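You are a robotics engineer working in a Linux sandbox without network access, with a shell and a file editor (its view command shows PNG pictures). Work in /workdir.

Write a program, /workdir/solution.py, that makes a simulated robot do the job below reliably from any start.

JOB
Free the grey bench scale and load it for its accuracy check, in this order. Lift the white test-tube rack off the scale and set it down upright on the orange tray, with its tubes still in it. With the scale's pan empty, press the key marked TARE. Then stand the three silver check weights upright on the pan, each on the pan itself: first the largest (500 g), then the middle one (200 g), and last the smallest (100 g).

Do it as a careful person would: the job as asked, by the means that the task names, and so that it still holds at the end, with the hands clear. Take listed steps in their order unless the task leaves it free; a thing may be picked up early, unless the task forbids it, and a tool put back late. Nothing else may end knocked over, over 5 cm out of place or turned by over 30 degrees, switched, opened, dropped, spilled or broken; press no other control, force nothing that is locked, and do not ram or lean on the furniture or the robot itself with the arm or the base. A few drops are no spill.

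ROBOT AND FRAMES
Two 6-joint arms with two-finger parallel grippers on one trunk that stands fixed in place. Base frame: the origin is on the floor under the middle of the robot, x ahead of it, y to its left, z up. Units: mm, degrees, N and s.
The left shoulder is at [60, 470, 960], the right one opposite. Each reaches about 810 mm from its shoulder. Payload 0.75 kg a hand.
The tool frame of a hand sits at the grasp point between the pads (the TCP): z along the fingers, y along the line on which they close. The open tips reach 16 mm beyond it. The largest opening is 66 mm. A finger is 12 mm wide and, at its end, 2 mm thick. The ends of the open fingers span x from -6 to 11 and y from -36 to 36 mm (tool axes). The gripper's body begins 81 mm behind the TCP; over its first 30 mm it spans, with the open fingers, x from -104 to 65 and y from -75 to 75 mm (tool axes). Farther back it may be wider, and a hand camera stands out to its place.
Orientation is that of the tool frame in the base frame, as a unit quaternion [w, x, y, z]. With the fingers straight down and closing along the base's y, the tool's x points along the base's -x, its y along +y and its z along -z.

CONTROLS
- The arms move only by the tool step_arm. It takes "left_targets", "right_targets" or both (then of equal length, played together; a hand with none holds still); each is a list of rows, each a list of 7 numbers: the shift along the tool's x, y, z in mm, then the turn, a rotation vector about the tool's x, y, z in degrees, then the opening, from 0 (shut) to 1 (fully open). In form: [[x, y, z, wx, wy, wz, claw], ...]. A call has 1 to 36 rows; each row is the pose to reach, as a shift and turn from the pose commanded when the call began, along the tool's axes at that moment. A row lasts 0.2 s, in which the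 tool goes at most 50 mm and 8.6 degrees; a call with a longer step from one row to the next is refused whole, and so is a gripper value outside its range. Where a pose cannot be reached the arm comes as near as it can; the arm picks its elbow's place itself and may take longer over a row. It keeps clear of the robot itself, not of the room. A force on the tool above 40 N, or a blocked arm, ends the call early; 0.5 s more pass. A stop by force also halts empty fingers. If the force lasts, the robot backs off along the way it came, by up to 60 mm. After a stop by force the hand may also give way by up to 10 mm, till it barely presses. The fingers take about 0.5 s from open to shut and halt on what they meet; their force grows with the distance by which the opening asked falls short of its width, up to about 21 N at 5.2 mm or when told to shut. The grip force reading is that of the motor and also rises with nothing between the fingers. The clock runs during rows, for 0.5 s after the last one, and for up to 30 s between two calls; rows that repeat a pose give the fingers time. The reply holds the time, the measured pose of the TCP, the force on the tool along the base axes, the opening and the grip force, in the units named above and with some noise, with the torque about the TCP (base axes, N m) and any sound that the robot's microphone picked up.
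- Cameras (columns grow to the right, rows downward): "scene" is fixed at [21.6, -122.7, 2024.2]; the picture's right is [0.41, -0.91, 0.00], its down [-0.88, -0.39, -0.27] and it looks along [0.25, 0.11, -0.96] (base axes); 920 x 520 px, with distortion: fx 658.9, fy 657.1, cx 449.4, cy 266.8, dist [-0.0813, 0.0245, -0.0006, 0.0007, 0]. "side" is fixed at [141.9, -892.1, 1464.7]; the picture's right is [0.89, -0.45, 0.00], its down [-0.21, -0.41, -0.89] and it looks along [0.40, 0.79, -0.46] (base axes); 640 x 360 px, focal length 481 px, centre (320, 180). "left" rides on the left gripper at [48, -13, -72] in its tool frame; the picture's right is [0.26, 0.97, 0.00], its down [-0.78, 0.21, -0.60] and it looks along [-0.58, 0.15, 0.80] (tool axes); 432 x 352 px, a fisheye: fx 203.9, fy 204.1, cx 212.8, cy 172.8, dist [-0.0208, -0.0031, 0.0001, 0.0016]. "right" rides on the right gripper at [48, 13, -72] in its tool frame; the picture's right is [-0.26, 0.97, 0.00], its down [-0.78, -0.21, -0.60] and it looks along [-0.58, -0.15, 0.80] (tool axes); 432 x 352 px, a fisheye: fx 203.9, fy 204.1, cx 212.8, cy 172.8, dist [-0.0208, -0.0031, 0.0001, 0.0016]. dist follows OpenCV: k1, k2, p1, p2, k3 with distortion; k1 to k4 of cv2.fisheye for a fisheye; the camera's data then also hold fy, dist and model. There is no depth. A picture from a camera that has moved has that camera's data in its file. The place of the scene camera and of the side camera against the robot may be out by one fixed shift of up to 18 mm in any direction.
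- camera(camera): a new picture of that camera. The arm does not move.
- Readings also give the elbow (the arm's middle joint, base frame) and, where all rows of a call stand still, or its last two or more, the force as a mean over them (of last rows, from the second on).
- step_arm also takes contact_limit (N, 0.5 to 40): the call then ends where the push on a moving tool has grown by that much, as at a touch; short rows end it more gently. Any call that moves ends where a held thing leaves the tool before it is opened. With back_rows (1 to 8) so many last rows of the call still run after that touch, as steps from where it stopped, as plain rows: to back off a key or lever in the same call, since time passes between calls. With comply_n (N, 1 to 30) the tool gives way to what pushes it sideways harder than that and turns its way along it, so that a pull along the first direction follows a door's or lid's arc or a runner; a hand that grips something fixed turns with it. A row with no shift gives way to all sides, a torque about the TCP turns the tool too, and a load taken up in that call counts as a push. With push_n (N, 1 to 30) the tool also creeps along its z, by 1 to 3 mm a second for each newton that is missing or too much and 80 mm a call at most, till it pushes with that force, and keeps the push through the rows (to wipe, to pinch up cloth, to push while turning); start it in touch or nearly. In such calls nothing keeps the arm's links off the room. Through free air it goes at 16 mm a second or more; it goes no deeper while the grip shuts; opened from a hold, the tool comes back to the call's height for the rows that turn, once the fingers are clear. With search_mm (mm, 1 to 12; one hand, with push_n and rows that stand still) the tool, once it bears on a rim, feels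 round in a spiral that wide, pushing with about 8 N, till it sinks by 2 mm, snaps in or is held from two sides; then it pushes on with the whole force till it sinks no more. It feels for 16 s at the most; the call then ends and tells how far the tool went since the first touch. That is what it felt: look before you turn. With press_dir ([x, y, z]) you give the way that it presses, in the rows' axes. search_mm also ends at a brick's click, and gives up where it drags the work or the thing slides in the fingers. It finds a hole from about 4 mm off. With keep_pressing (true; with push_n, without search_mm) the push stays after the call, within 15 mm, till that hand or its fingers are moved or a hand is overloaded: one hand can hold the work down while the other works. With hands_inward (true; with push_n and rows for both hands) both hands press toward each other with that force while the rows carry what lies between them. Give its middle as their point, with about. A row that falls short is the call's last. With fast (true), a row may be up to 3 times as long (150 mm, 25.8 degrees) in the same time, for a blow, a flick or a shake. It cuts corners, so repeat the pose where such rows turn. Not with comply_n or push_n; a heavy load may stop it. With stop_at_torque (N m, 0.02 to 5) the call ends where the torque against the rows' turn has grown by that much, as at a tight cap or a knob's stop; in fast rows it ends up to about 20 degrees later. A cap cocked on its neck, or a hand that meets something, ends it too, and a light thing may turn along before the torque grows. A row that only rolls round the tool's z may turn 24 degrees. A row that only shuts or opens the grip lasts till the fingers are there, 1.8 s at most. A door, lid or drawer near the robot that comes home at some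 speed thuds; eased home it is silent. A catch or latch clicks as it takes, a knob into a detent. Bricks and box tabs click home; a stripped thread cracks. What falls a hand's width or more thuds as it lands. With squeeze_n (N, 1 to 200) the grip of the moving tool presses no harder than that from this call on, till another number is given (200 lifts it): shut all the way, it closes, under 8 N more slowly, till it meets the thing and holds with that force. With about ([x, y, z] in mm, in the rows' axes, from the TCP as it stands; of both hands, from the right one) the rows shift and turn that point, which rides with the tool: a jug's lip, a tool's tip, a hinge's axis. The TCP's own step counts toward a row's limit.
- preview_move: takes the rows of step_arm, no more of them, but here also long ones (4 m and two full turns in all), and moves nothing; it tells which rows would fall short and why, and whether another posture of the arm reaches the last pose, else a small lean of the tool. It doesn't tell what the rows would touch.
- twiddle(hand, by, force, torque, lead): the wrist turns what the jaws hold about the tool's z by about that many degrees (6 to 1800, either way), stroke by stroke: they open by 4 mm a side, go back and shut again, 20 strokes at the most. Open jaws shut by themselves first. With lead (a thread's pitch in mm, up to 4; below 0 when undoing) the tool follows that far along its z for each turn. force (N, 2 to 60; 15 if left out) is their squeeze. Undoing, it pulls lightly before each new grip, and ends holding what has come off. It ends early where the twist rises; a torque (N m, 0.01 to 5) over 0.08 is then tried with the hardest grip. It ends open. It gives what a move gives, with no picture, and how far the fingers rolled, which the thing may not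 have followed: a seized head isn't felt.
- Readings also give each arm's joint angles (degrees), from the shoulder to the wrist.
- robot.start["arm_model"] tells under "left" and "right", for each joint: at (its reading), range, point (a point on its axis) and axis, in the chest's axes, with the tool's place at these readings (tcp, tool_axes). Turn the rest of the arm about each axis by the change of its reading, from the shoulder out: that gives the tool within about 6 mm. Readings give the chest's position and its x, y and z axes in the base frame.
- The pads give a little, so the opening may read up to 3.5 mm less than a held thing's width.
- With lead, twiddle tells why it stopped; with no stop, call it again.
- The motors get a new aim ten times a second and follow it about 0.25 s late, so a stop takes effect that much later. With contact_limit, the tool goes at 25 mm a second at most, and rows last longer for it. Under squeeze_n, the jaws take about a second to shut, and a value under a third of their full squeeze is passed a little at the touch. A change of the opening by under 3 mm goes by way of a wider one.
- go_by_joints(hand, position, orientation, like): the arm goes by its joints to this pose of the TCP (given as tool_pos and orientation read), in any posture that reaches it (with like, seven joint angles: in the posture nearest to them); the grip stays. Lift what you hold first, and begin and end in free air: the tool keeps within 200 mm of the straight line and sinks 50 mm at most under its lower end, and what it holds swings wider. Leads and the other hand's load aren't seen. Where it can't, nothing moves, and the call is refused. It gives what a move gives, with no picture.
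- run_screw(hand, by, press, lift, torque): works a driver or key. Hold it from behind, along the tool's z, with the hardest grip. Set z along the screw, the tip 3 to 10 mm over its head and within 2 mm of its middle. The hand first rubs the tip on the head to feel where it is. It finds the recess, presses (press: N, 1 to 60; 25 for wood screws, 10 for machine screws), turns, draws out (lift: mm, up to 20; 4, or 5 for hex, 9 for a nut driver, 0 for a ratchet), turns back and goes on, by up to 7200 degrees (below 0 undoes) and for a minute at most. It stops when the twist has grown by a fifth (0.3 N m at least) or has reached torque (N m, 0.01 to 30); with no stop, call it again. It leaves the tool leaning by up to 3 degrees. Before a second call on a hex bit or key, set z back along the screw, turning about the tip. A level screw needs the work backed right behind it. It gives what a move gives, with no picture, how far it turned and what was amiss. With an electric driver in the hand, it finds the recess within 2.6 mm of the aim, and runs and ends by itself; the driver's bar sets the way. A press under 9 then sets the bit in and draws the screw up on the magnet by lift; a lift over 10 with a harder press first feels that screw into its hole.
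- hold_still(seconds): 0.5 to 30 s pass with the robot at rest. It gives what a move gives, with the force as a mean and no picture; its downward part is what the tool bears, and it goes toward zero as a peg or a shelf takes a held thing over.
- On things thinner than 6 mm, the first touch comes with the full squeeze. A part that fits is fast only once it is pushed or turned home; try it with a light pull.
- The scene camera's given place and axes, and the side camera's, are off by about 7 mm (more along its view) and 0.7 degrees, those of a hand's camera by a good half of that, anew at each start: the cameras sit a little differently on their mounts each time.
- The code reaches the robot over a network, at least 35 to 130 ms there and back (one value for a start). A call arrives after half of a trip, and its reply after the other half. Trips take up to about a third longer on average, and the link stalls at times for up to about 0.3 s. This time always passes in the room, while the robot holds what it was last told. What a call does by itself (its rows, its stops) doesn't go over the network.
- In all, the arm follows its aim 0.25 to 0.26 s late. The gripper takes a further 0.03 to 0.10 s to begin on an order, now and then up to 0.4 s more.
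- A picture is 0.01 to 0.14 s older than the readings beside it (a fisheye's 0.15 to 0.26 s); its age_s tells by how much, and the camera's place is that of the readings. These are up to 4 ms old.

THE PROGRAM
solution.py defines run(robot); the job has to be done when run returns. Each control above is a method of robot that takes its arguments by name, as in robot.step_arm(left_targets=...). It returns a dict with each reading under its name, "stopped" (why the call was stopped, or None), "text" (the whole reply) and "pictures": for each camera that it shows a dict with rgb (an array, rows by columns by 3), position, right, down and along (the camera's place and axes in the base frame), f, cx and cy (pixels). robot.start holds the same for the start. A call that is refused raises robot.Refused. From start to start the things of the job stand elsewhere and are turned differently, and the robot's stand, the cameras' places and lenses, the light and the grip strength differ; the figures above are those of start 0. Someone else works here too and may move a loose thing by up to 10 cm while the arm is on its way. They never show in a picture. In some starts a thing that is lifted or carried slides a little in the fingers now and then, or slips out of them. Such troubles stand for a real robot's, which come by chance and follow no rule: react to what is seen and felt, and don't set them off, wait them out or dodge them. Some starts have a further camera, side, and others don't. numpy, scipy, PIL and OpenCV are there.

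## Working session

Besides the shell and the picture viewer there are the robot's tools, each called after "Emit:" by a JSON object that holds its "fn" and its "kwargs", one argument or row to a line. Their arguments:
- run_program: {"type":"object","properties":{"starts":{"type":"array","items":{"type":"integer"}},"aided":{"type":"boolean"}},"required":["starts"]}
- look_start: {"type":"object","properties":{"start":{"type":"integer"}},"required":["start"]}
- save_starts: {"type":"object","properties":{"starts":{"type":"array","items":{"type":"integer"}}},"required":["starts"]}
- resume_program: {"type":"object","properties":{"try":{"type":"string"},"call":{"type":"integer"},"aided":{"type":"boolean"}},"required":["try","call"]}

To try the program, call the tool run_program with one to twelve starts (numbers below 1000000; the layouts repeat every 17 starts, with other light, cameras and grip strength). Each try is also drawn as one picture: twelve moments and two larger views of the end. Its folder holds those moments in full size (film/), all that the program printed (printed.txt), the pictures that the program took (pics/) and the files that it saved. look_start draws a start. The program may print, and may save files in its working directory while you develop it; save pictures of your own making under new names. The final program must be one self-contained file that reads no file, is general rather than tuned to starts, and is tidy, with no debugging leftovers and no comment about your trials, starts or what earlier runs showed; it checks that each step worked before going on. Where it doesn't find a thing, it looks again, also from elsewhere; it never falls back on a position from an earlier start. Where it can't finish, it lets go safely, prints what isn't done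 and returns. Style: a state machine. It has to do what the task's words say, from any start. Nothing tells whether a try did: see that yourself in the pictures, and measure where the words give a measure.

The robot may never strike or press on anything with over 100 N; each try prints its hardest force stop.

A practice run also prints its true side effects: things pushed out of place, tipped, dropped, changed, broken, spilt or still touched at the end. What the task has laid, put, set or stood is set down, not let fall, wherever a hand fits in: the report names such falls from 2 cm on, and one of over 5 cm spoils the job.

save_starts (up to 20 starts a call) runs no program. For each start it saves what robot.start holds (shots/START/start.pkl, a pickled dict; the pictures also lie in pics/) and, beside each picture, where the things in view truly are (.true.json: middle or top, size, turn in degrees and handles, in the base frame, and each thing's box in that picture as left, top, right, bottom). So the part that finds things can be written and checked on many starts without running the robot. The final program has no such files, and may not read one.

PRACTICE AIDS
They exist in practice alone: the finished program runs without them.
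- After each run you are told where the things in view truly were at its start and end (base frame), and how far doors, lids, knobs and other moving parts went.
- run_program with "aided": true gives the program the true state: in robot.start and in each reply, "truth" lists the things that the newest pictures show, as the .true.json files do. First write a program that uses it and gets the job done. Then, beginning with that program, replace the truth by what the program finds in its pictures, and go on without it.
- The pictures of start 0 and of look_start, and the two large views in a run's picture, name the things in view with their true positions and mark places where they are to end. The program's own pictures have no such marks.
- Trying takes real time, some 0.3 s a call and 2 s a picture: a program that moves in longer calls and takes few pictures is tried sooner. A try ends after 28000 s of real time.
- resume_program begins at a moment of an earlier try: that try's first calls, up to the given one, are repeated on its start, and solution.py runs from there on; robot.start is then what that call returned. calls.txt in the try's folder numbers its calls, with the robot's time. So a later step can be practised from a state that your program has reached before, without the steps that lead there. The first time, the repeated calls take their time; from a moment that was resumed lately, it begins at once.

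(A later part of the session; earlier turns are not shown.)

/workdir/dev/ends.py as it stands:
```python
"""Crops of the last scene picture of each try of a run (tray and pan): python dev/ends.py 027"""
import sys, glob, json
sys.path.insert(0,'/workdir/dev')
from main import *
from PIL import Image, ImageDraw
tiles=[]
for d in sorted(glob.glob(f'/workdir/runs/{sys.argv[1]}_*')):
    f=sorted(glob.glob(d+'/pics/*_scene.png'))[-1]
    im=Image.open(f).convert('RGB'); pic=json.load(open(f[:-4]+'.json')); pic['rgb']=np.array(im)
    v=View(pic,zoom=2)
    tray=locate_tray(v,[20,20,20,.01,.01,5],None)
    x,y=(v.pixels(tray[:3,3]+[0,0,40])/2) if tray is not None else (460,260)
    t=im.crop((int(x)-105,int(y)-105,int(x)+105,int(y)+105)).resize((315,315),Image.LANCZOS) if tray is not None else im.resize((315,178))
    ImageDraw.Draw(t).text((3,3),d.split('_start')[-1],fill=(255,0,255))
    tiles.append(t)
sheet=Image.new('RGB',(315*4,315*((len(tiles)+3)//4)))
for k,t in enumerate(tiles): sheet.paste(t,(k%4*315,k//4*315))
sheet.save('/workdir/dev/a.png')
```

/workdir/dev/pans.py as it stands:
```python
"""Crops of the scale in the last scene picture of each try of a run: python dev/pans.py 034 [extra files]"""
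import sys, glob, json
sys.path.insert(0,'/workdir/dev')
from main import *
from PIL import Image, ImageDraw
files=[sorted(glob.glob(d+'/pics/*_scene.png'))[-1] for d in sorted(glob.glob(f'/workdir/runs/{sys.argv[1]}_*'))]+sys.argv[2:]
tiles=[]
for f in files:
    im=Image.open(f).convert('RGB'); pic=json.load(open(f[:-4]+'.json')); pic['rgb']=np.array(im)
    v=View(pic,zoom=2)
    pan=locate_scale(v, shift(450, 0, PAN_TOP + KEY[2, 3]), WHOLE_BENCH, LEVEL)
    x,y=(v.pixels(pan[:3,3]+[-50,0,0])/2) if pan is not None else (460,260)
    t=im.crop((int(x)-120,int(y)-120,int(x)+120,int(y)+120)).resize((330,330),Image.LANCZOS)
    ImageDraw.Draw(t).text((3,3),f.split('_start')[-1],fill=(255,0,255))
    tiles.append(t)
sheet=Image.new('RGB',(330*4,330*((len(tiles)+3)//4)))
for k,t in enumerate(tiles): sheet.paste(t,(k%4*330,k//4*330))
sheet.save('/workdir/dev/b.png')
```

```bash
cd /workdir; cmp solution.py dev/main_052.py && echo same; cat runs/052_start2078/printed.txt; sed -n 195,303p runs/052_start2078/calls.txt | cut -c1-200; ls runs/052_start2078/pics | tail -70
```

```text
same
carry_weight: the right hand stopped in row 6 (right hand): the held thing left the tool; the commanded pose is now the measured one
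take_weight: the middle weight is out of reach
take_weight: the middle weight is out of reach
take_weight: the middle weight is out of reach
take_weight: the middle weight is out of reach
take_weight: the middle weight is out of reach
take_weight: the middle weight is not where it was seen
take_weight: the middle weight is out of reach
take_weight: the middle weight is not where it was seen
find_weights: weights not found: middle
take_weight: the middle weight is out of reach
take_weight: the middle weight is out of reach
Not done: standing the middle weight on the pan, standing the small weight on the pan
195 379.4 s camera
196 385.2 s step_arm
197 385.3 s camera
198 388.7 s camera
199 390.7 s camera
200 393.4 s camera
201 395.2 s camera
202 397.3 s camera
203 405.9 s step_arm
204 406.0 s camera
205 419.2 s step_arm
206 419.3 s camera
207 420.9 s camera
208 422.8 s camera
209 431.4 s step_arm
210 431.5 s camera
211 444.0 s step_arm
212 444.1 s camera
213 445.8 s camera
214 447.8 s camera
215 456.4 s step_arm
216 456.4 s camera
217 469.0 s step_arm
218 469.1 s camera
219 470.8 s camera
220 472.6 s camera
221 481.1 s step_arm
222 481.2 s camera
223 490.2 s step_arm
224 497.5 s step_arm
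225 497.6 s camera
226 501.2 s step_arm
227 505.8 s step_arm
228 507.4 s step_arm
229 507.5 s camera
230 509.1 s camera
231 511.0 s camera
232 519.3 s step_arm
233 519.4 s camera
234 530.2 s step_arm
235 530.3 s camera
236 544.8 s step_arm
237 544.9 s camera
238 553.5 s step_arm
239 553.6 s camera
240 567.2 s step_arm
241 567.4 s camera
242 568.9 s camera
243 570.7 s camera
244 579.3 s step_arm
245 579.4 s camera
246 590.2 s step_arm
247 590.3 s camera
248 605.0 s step_arm
249 605.1 s camera
250 613.5 s step_arm
251 613.6 s camera
252 626.7 s step_arm
253 626.8 s camera
254 634.2 s step_arm
255 634.3 s camera
256 644.6 s step_arm
257 649.4 s step_arm
258 649.5 s camera
259 653.2 s step_arm
260 661.2 s step_arm
261 664.4 s step_arm
262 666.2 s step_arm
263 666.3 s camera
264 667.9 s camera
265 669.8 s camera
266 677.8 s step_arm
267 678.0 s camera
268 688.9 s step_arm
269 689.0 s camera
270 702.9 s step_arm
271 703.0 s camera
272 711.7 s step_arm
273 711.8 s camera
274 725.6 s step_arm
275 725.7 s camera
276 735.0 s step_arm
277 735.2 s camera
278 748.6 s step_arm
279 748.7 s camera
280 754.3 s step_arm
281 754.4 s camera
282 765.4 s step_arm
283 773.4 s step_arm
284 774.2 s step_arm
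285 774.3 s camera
286 781.1 s step_arm
287 781.2 s camera
288 802.7 s step_arm
289 804.3 s step_arm
290 804.4 s camera
291 806.1 s camera
292 809.0 s camera
293 810.6 s camera
294 812.9 s camera
295 821.7 s step_arm
296 821.8 s camera
297 831.8 s step_arm
298 831.9 s camera
299 844.8 s step_arm
300 844.9 s camera
301 854.5 s step_arm
302 854.6 s camera
303 866.5 s step_arm
269_right.json
269_right.png
272_right.json
272_right.png
274_right.json
274_right.png
276_scene.json
276_scene.png
277_scene.json
277_scene.png
278_scene.json
278_scene.png
280_right.json
280_right.png
282_right.json
282_right.png
285_right.json
285_right.png
287_right.json
287_right.png
289_right.json
289_right.png
291_right.json
291_right.png
295_right.json
295_right.png
300_scene.json
300_scene.png
301_scene.json
301_scene.png
302_scene.json
302_scene.png
304_right.json
304_right.png
306_right.json
306_right.png
308_right.json
308_right.png
311_right.json
311_right.png
313_right.json
313_right.png
315_right.json
315_right.png
317_right.json
317_right.png
320_right.json
320_right.png
324_left.json
324_left.png
326_left.json
326_left.png
330_scene.json
330_scene.png
331_scene.json
331_scene.png
332_scene.json
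332_scene.png
333_scene.json
333_scene.png
334_scene.json
334_scene.png
336_right.json
336_right.png
338_right.json
338_right.png
340_right.json
340_right.png
342_right.json
342_right.png
```

View /workdir/runs/052_start2078/film.png

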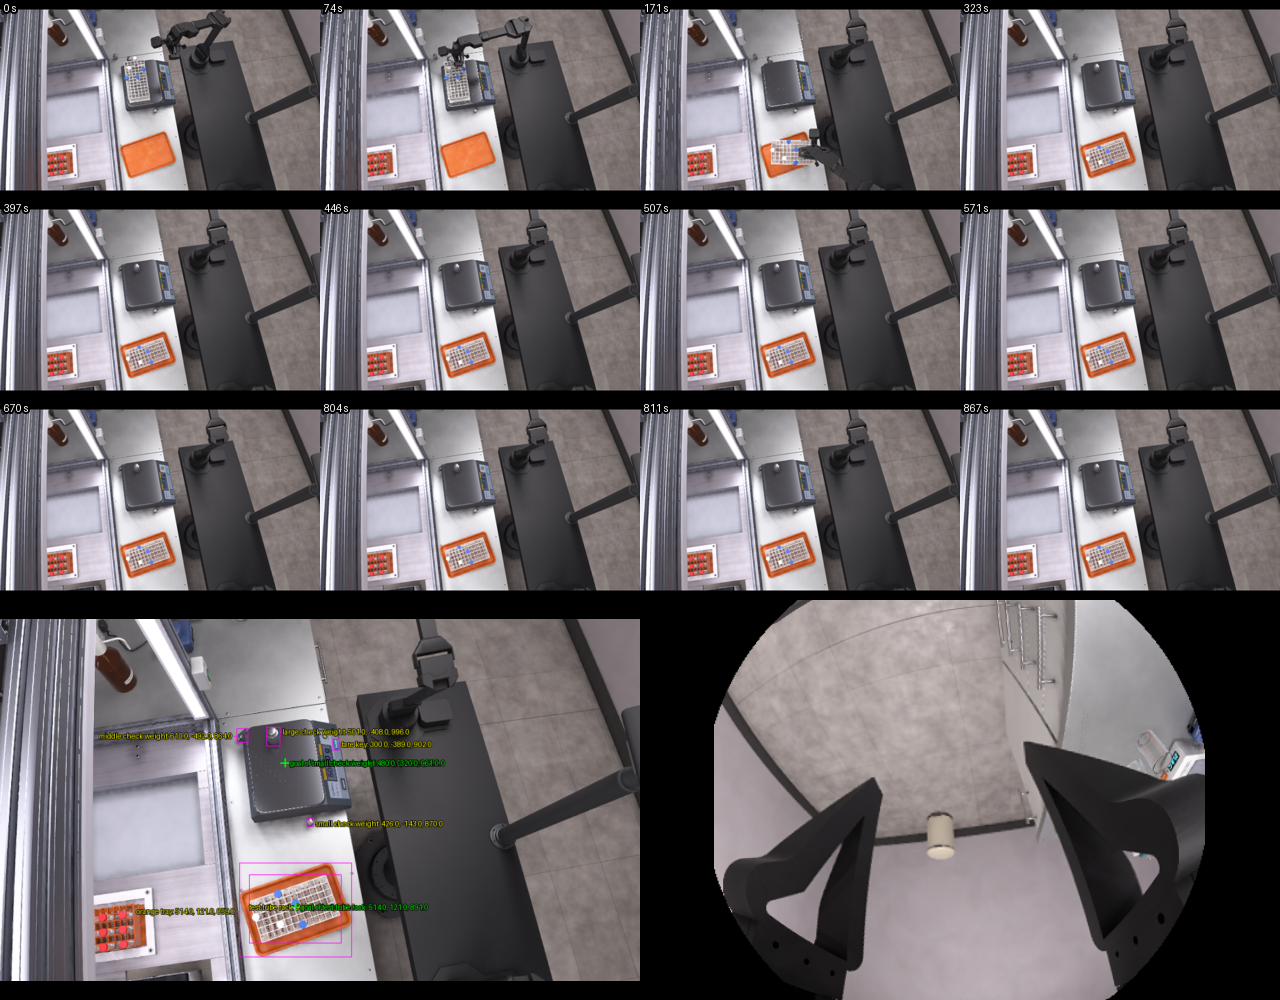

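```bash
cd /workdir; python dev/ends.py 052 >/dev/null; python dev/pans.py 052 > /dev/null; ls -la dev/a.png dev/b.png; grep -n "out of reach" dev/parts/*.py; wc -l dev/parts/*.py; grep -n "^def \|^class \|    def " dev/parts/r_job.py
```

```text
-rw-r--r-- 1 agent agent 1618876 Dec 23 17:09 dev/a.png
-rw-r--r-- 1 agent agent 1588112 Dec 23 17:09 dev/b.png
dev/parts/d_arm.py:36:    """Joint angles, with the elbow up and the wrist bent forward, for an array of tool poses; NaN out of reach."""
dev/parts/e_hand.py:25:        return "fell short" if "out of reach" in self.readings["text"] else self.readings["stopped"]
dev/parts/p_moves.py:53:        raise Trouble("the rack or the tray is out of reach")
dev/parts/p_moves.py:187:        raise Trouble("the TARE key is out of reach")
dev/parts/r_job.py:498:            raise Trouble(f"the {size} weight is out of reach")
   256 dev/parts/a_base.py
    58 dev/parts/b_fingers.py
   187 dev/parts/c_rack.py
    51 dev/parts/d_arm.py
   207 dev/parts/e_hand.py
   140 dev/parts/m_plan.py
   132 dev/parts/n_room.py
   233 dev/parts/o_find.py
   215 dev/parts/p_moves.py
   608 dev/parts/r_job.py
  2087 total
14:class Job:
17:    def __init__(self, robot):
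33:    def run(self):
46:    def left_to_do(self):
52:    def note_fallen(self, name, place):
60:    def note_placed(self, name):
68:    def holder(self):
71:    def other(self, hand):
74:    def go(self, hand, goal, speed=200, without=()):
80:    def park(self, hand):
87:    def travel(self, hand, goal, speed=200, without=()):
91:    def look_at(self, hands, place, distance, heading=0, zoom=1):
98:    def let_go(self, hand, distance):
104:    def back_off(self, hand):
110:    def empty_hands(self):
124:    def scene_view(self):
135:    def views(self, names):
152:    def see_scale(self, view):
162:    def see_tray(self, view):
174:    def see_rack(self, view):
192:    def see_tubes(self, view, rack):
199:    def see_weights(self, view, sizes):
203:        def seek(frames, misses):
220:    def fallen_poses(self, view, size):
232:    def survey(self):
243:    def find_weights(self):
263:    def find_post(self):
275:    def choose(self):
284:    def sight_scale(self, hand, view):
292:    def calibrate(self, hand):
297:    def sight_tray(self, hand):
311:    def view_rack(self, hand):
318:    def pinch_rack(self, hand, grip, refuge):
351:    def check_rack(self, hand):
366:    def lift_rack(self, hand, height):
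374:    def take_rack(self):
389:    def carry_rack(self):
409:    def pass_rack(self):
420:    def set_rack(self):
449:    def find_tray(self):
459:    def press_tare(self):
485:    def reserved(self, size):
489:    def take_weight(self):
533:    def check_weight(self, hand):
546:    def carry_weight(self):
557:    def set_weight(self):
574:    def recover(self):
591:    def start_over(self):
596:    def finish(self):
607:def run(robot):
```

View /workdir/dev/a.png

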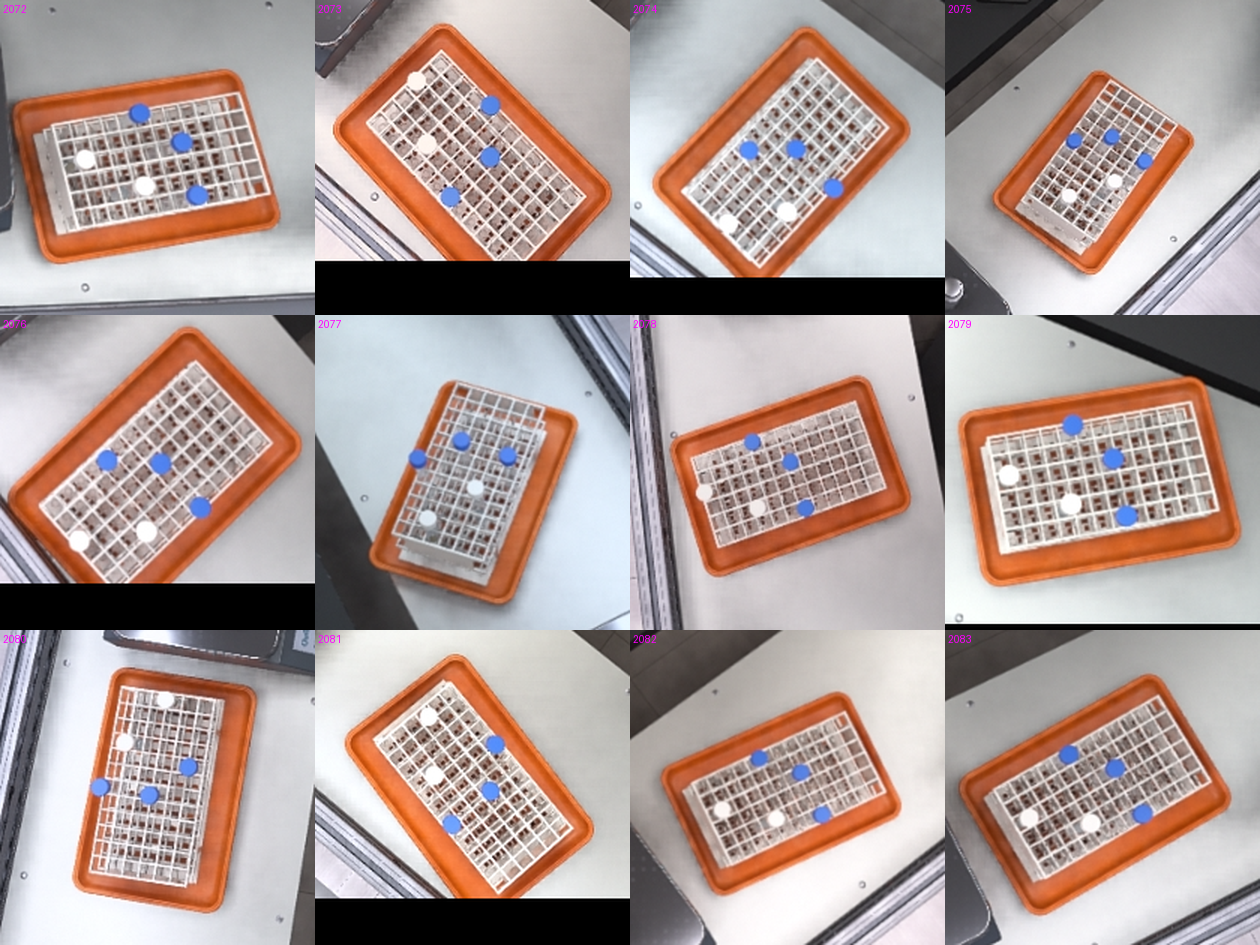

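View /workdir/dev/b.png

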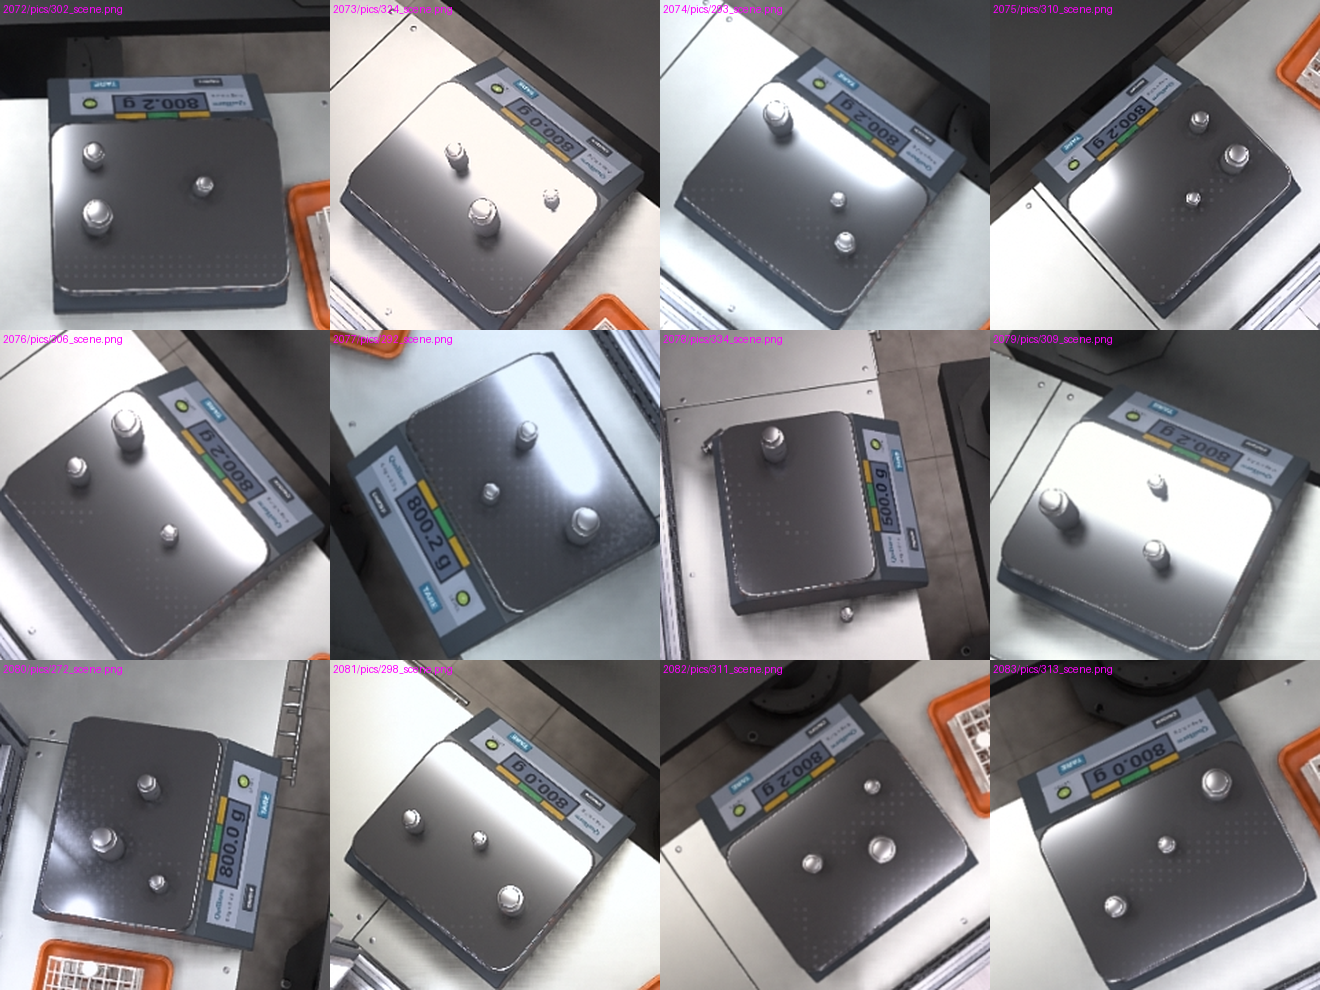

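```bash
cd /workdir; sed -n 485,608p dev/parts/r_job.py; sed -n 60,215p dev/parts/p_moves.py
```

```text
    def reserved(self, size):
        sizes = list(WEIGHTS)
        return reserve(self.hands, self.room, sizes[sizes.index(size) + 1:])

    def take_weight(self):
        """Guides a hand by its pictures round the body of the next weight, and lifts it a little."""
        room, size = self.room, self.left_to_do()[0]
        diameter, known = WEIGHTS[size][0], room.weights[size]
        plan = plan_weight(self.hands, room, size, self.reserved(size))
        if plan is None and not self.post_sought:
            return self.find_post
        if plan is None:
            self.misses.append((size, known))
            raise Trouble(f"the {size} weight is out of reach")
        hand, tool, _, self.places = plan
        if not hand.sightings:
            self.calibrate(hand)
            return self.take_weight
        grip = inverse(known) @ tool
        hand.grip(girth(size, grip) + PLAY)
        self.travel(hand, standing_off(tool))
        for reach, back in ((27, 35), (9, 0)):
            weight = locate_weight(hand.look(), size, room.weights[size], reach, 0.27)
            if weight is None:
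                self.misses.append((size, known))
                raise Trouble(f"the {size} weight is not where it was seen")
            if np.linalg.norm((weight - room.weights[size])[:2, 3]) > 14:
                room.weights[size] = at_rest(moved(weight, [0, 0, known[2, 3] - weight[2, 3]]))
                hand.move(standing_off(tool))
                self.troubles += 1
                return self.take_weight
            room.weights[size] = at_rest(hand.learn(size, weight, known, [3, 3, 2.5, 3, 3, 500]) if back else weight)
            if size in self.strayed and room.on_pan(size):  # lifting it anew would spoil the order
                self.note_placed(size)
                return self.survey
            hand.settle(room.weights[size] @ grip @ shift(0, 0, -back), 1 + back / 35)
        hand.grip(0, 4)
        if not girth(size, grip) - 4 < hand.width < diameter + 2:
            self.misses.append((size, known))
            raise Trouble(f"the fingers shut to {hand.width:.0f} mm, which is not the {size} weight")
        held = inverse(hand.tool) @ room.weights[size]
        held[1, 3] = 0
        self.placed.discard(size)
        self.strayed.discard(size)
        hand.load = Load(size, weight_block(size), held, room.weights[size])
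        hand.settle(shift(0, 0, 18) @ hand.tool, 5, 40)
        return self.carry_weight

    def check_weight(self, hand):
        """Tells by the fingers' width whether the weight has newly slid down to its knob, and notes it."""
        load = hand.load
        diameter, height = WEIGHTS[load.name]
        if hand.width < EMPTY_WIDTH:
            raise Trouble(f"the {load.name} weight is no longer in the hand")
        slid = hand.width < diameter - 4.5 and girth(load.name, inverse(load.held)) == diameter
        if slid:
            load.held = inverse(hand.tool) @ shift(*apply(hand.tool, PADS) - [0, 0, 0.9 * height + 2])
            if not stands(self.places[0][0]):
                self.places = pan_places(self.room, load.name, self.reserved(load.name))
        return slid

    def carry_weight(self):
        """Takes the weight to just over the best of its places."""
        hand = self.holder
        size = hand.load.name
        self.check_weight(hand)
        cost, self.goal = plan_spot(hand, self.room, size, inverse(hand.load.held), self.places, 5)
        if cost > 1000:
            raise Trouble(f"there is no room to set the {size} weight down")
        self.travel(hand, shift(0, 0, 36) @ self.goal, 100)
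        return self.carry_weight if self.check_weight(hand) else self.set_weight

    def set_weight(self):
        """Lowers the weight till it is borne, which is early if it has slid in the fingers."""
        hand, room = self.holder, self.room
        size = hand.load.name
        hand.settle(shift(0, 0, 32) @ self.goal, 4)
        borne = hand.lower(self.goal, 17)
        if self.check_weight(hand):
            return self.carry_weight
        if not borne:
            raise Trouble(f"nothing was felt under the {size} weight")
        room.weights[size] = at_rest(self.goal @ hand.load.held)
        if room.on_pan(size):
            self.note_placed(size)
        self.let_go(hand, 35)
        hand.move(standing_off(self.goal))
        return self.survey

    def recover(self):
        """After a trouble: frees the empty hands, and goes on with what is still held."""
        for hand in self.hands:
            if hand.load and hand.width < EMPTY_WIDTH:
                self.note_fallen(hand.load.name, hand.tool @ hand.load.held)
                hand.load = None
            if not hand.load:
                self.back_off(hand)
        if self.holder is None:
            return self.survey
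        load = self.holder.load
        load.troubles += 1
        if load.troubles > 3:
            return self.start_over
        self.park(self.other(self.holder))
        return self.carry_rack if load.name == "rack" else self.carry_weight

    def start_over(self):
        """Puts down what is held, to take it anew."""
        self.empty_hands()
        return self.survey

    def finish(self):
        """Leaves the hands empty and out of the way, and tells how the job stands."""
        self.empty_hands()
        words = {"rack": "standing the rack on the tray", "tare": "pressing TARE",
                 **{size: f"standing the {size} weight on the pan" for size in WEIGHTS}}
        undone = [words[step] for step in self.left_to_do()]
        if self.tubes_lost:
            undone.append(f"keeping the tubes in the rack ({self.tubes_lost} no longer seen there)")
        print("Not done: " + ", ".join(undone) if undone else "The scale is tared and loaded.")


def run(robot):
    Job(robot).run()
    return stance([0, 0, KNOB * height if by_knob else 0.2 * height + 13], headings, leans) @ shift(*-PADS)


def girth(size, grip):
    """A weight's diameter where a tool, given in its frame, holds it."""
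    diameter, height = WEIGHTS[size]
    return diameter * (0.74 if apply(grip, PADS)[2] > 0.8 * height else 1)


def side_grips(size, leans):
    """Grips on a lying weight at leans from its axis, each with the camera on either side."""
    rolls = np.array([0, -14, 14])
    return [weight_grips(size, rolls + heading, sign * lean) for lean in leans for heading, sign in ((0, 1), (180, -1))]


def standing_off(tools):
    """Poses a way back along the fingers, and above the weights."""
    back = tools @ shift(0, 0, -STANDOFF)
    back[..., 2, 3] = np.maximum(back[..., 2, 3], BENCH + 110)
    return back


def approach(tools):
    """Rows of poses on the way between grips and their standoffs."""
    return np.stack([tools, shift(0, 0, 15) @ tools, tools @ shift(0, 0, -35), standing_off(tools)], -3)


def rate_grips(hand, room, size, tools, without=(), margin=25):
    """The costs of grips on a weight; the finger ends may come down to what it rests on."""
    points = np.r_[hand_points(WEIGHTS[size][0] + PLAY), block_points((-8, -8, 0), (16, 8, 10))]
    return rate(hand, approach(shift(0, 0, 2.5) @ tools), points, room.solids((size, *without)), margin, size)


def pan_places(room, size, reserved):
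    """Poses in which a weight may stand on the pan, and their costs: off its middle, near others or reserved points."""
    diameter, height = WEIGHTS[size]
    spots = lattice([-60, -20, 20], np.linspace(-90, 90, 5), [0], np.arange(0, 360, 22.5)).reshape(-1, 4)
    places = room.pan @ np.array([level(*spot) for spot in spots])
    low = reserved[reserved[:, 2] < PAN_TOP + height + 20]
    apart = np.linalg.norm(places[:, None, :2, 3] - low[:, :2], axis=-1).min(1, initial=500) - diameter / 2
    for other in room.weights.keys() - {size}:
        distance = np.linalg.norm((places - room.weights[other])[:, :2, 3], axis=1)
        apart = np.minimum(apart, distance - (diameter + WEIGHTS[other][0]) / 2)
    costs = (spots[:, :2] ** 2).sum(1) / 110 ** 2 + 200 * np.maximum(1 - apart / 40, 0) ** 4
    return places, costs - costs.min()


def handier_places(hands, room, size, on_pan):
    """Other poses for a weight, well inside the bench or the pan, and the costs of going on from them."""
    weight, grip, spots = room.weights[size], weight_grips(size, 0, 48), room.bench_points(60, 45)
    if not stands(weight):
        spots = np.r_[spots, apply(room.pan, lattice([-45, 0, 45], [-70, 0, 70], [0]).reshape(-1, 3))]
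    away = np.linalg.norm((spots - weight[:3, 3]) * [1, 1, 2], axis=1)
    attitudes = np.array([turn(0, 0, yaw) if stands(weight) else lying(size, yaw) for yaw in range(0, 360, 20)])
    places = moved(attitudes, spots[away < 400, None])
    costs = np.min([rate_grips(hand, room, size, places @ grip) + plan_spot(hand, room, size, grip, on_pan)[0]
                    for hand in hands], 0)
    if stands(weight):
        costs[:] = costs.min(1, keepdims=True)
    costs = (costs + away[away < 400, None] / 30).ravel()
    best = np.argsort(costs)[:180]
    return places.reshape(-1, 4, 4)[best], costs[best]


def plan_spot(hand, room, size, grip, places, leeway=0):
    """The best of some places for a weight held in a grip, judged a leeway higher: its cost and the tool pose."""
    tools = places[0] @ grip
    cost = places[1] + rate_grips(hand, room, size, shift(0, 0, leeway) @ tools, ("pan",), 35)
    return cost.min(), tools[cost.argmin()]


def plan_transfer(hands, room, size, grips, places):
    """The cost and the best way of taking a weight to one of some places.

    A way is a hand, its tool poses at both ends, and the places. The easiest of each set of grips is tried."""
    options = []
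    for hand, alike in itertools.product(hands, grips):
        cost = rate_grips(hand, room, size, room.weights[size] @ alike)
        grip = alike[cost.argmin()]
        lean = polar(hand, room.weights[size] @ grip)[4]
        options.append((cost.min() + ((lean - 12) / 25) ** 2, hand, grip))
    best, plan = 1000, None
    for cost, hand, grip in sorted(options, key=lambda option: option[0]):
        if cost < best:
            more, spot = plan_spot(hand, room, size, grip, places)
            if cost + more < best:
                best, plan = cost + more, (hand, room.weights[size] @ grip, spot, places)
    return best, plan


def plan_weight(hands, room, size, reserved, direct=False):
    """The transfer that stands a weight on the pan or, if that is too hard, gives it a handier pose; or None."""
    places, upright = pan_places(room, size, reserved), stands(room.weights[size])
    if upright:
        grips = others = [weight_grips(size, np.arange(0, 360, 7.5), lean)
                          for lean in (-24, -12, 0, 12, 24, 36, 44, 52)]
    else:
        grips, others = side_grips(size, (44, 48, 52)), side_grips(size, range(42, 139, 16))
    best, plan = plan_transfer(hands, room, size, grips, places)
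    if best > 2 * DETOUR_COST and not direct:
        cost, detour = plan_transfer(hands, room, size, others, handier_places(hands, room, size, places))
        if cost + DETOUR_COST < best:
            plan = detour
    if plan is None and upright and not direct:
        grips = [weight_grips(size, np.arange(0, 360, 5), lean, by_knob=True) for lean in range(-32, 69, 4)]
        plan = plan_transfer(hands, room, size, grips, places)[1]
    return plan


def reserve(hands, room, sizes):
    """Points over the pan that the hands will need when they bring these later weights."""
    reserved = np.zeros((0, 3))
    for size in reversed(sizes):
        plan = size in room.weights and plan_weight(hands, room, size, reserved, direct=True)
        if plan:
            reserved = np.r_[reserved, carried(approach(plan[2]), hand_points(WEIGHTS[size][0] + PLAY)).reshape(-1, 3)]
    return reserved


def plan_key(hands, room):
    """The hand that best presses the TARE key, and its tool in the key's frame as it touches."""
    headings, leans = lattice(np.arange(-60, 61, 15), [0, 12, 24, 35]).reshape(-1, 2).T
    tools = room.pan @ stance(KEY[:3, 3], headings, leans) @ shift(*-TIP)
    ways = np.stack([tools, standing_off(tools)], 1)
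    slant = np.degrees(np.arccos(np.clip(-tools[:, :3, 2] @ (room.pan @ KEY)[:3, 2], -1, 1)))
    costs = np.array([rate(hand, ways, BODY_POINTS, room.solids()) + (slant / 20) ** 2 for hand in hands])
    if costs.min() > 1000:
        raise Trouble("the TARE key is out of reach")
    which, index = np.unravel_index(costs.argmin(), costs.shape)
    return hands[which], inverse(room.pan @ KEY) @ tools[index]


def plan_look(hands, room, place, distance, preferred=0):
    """The hand that best sees a place from about a distance, past its fingers, and its tool pose for that."""
    headings, leans = lattice(np.arange(-90, 91, 15), [-40, -25, -10, 5]).reshape(-1, 2).T
    options = []
    for hand, stretch in itertools.product(hands, (1, 1.3, 1.7, 2.1)):
        eye = hand.mount[:3, 3]
        sight = np.linspace(eye, eye + stretch * distance * unit([0, 0, -40] - eye), 10)
        tools = stance(place, headings, leans) @ shift(*-sight[-1])
        points = np.r_[hand_points(FULL_OPENING), sight[:1 if room.front is None else 6]]
        cost = rate(hand, tools[:, None], points, room.solids(), 70)
        cost += 5 * (stretch - 1) + ((headings - preferred) / 50) ** 2 + ((leans + 30) / 20) ** 2
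        options.append((cost.min(), hand, tools[cost.argmin()]))
    cost, hand, tool = min(options, key=lambda option: option[0])
    if cost > 1000:
        raise Trouble("there is no place to look from")
    return hand, tool


def vantage(hand, tool):
    """An easy stance near a tool pose: a little nearer the shoulder and leaning away from it, as far as need be."""
    values = polar(hand, tool)
    step = [-10, 0, 0, 0, 2 if abs(values[3]) < 90 else -2, 0]
    tools = from_polar(hand, values + np.outer(np.arange(10), step))
    return tools[np.argmin(strain(hand, tools) + np.arange(10) * 0.5)]
```

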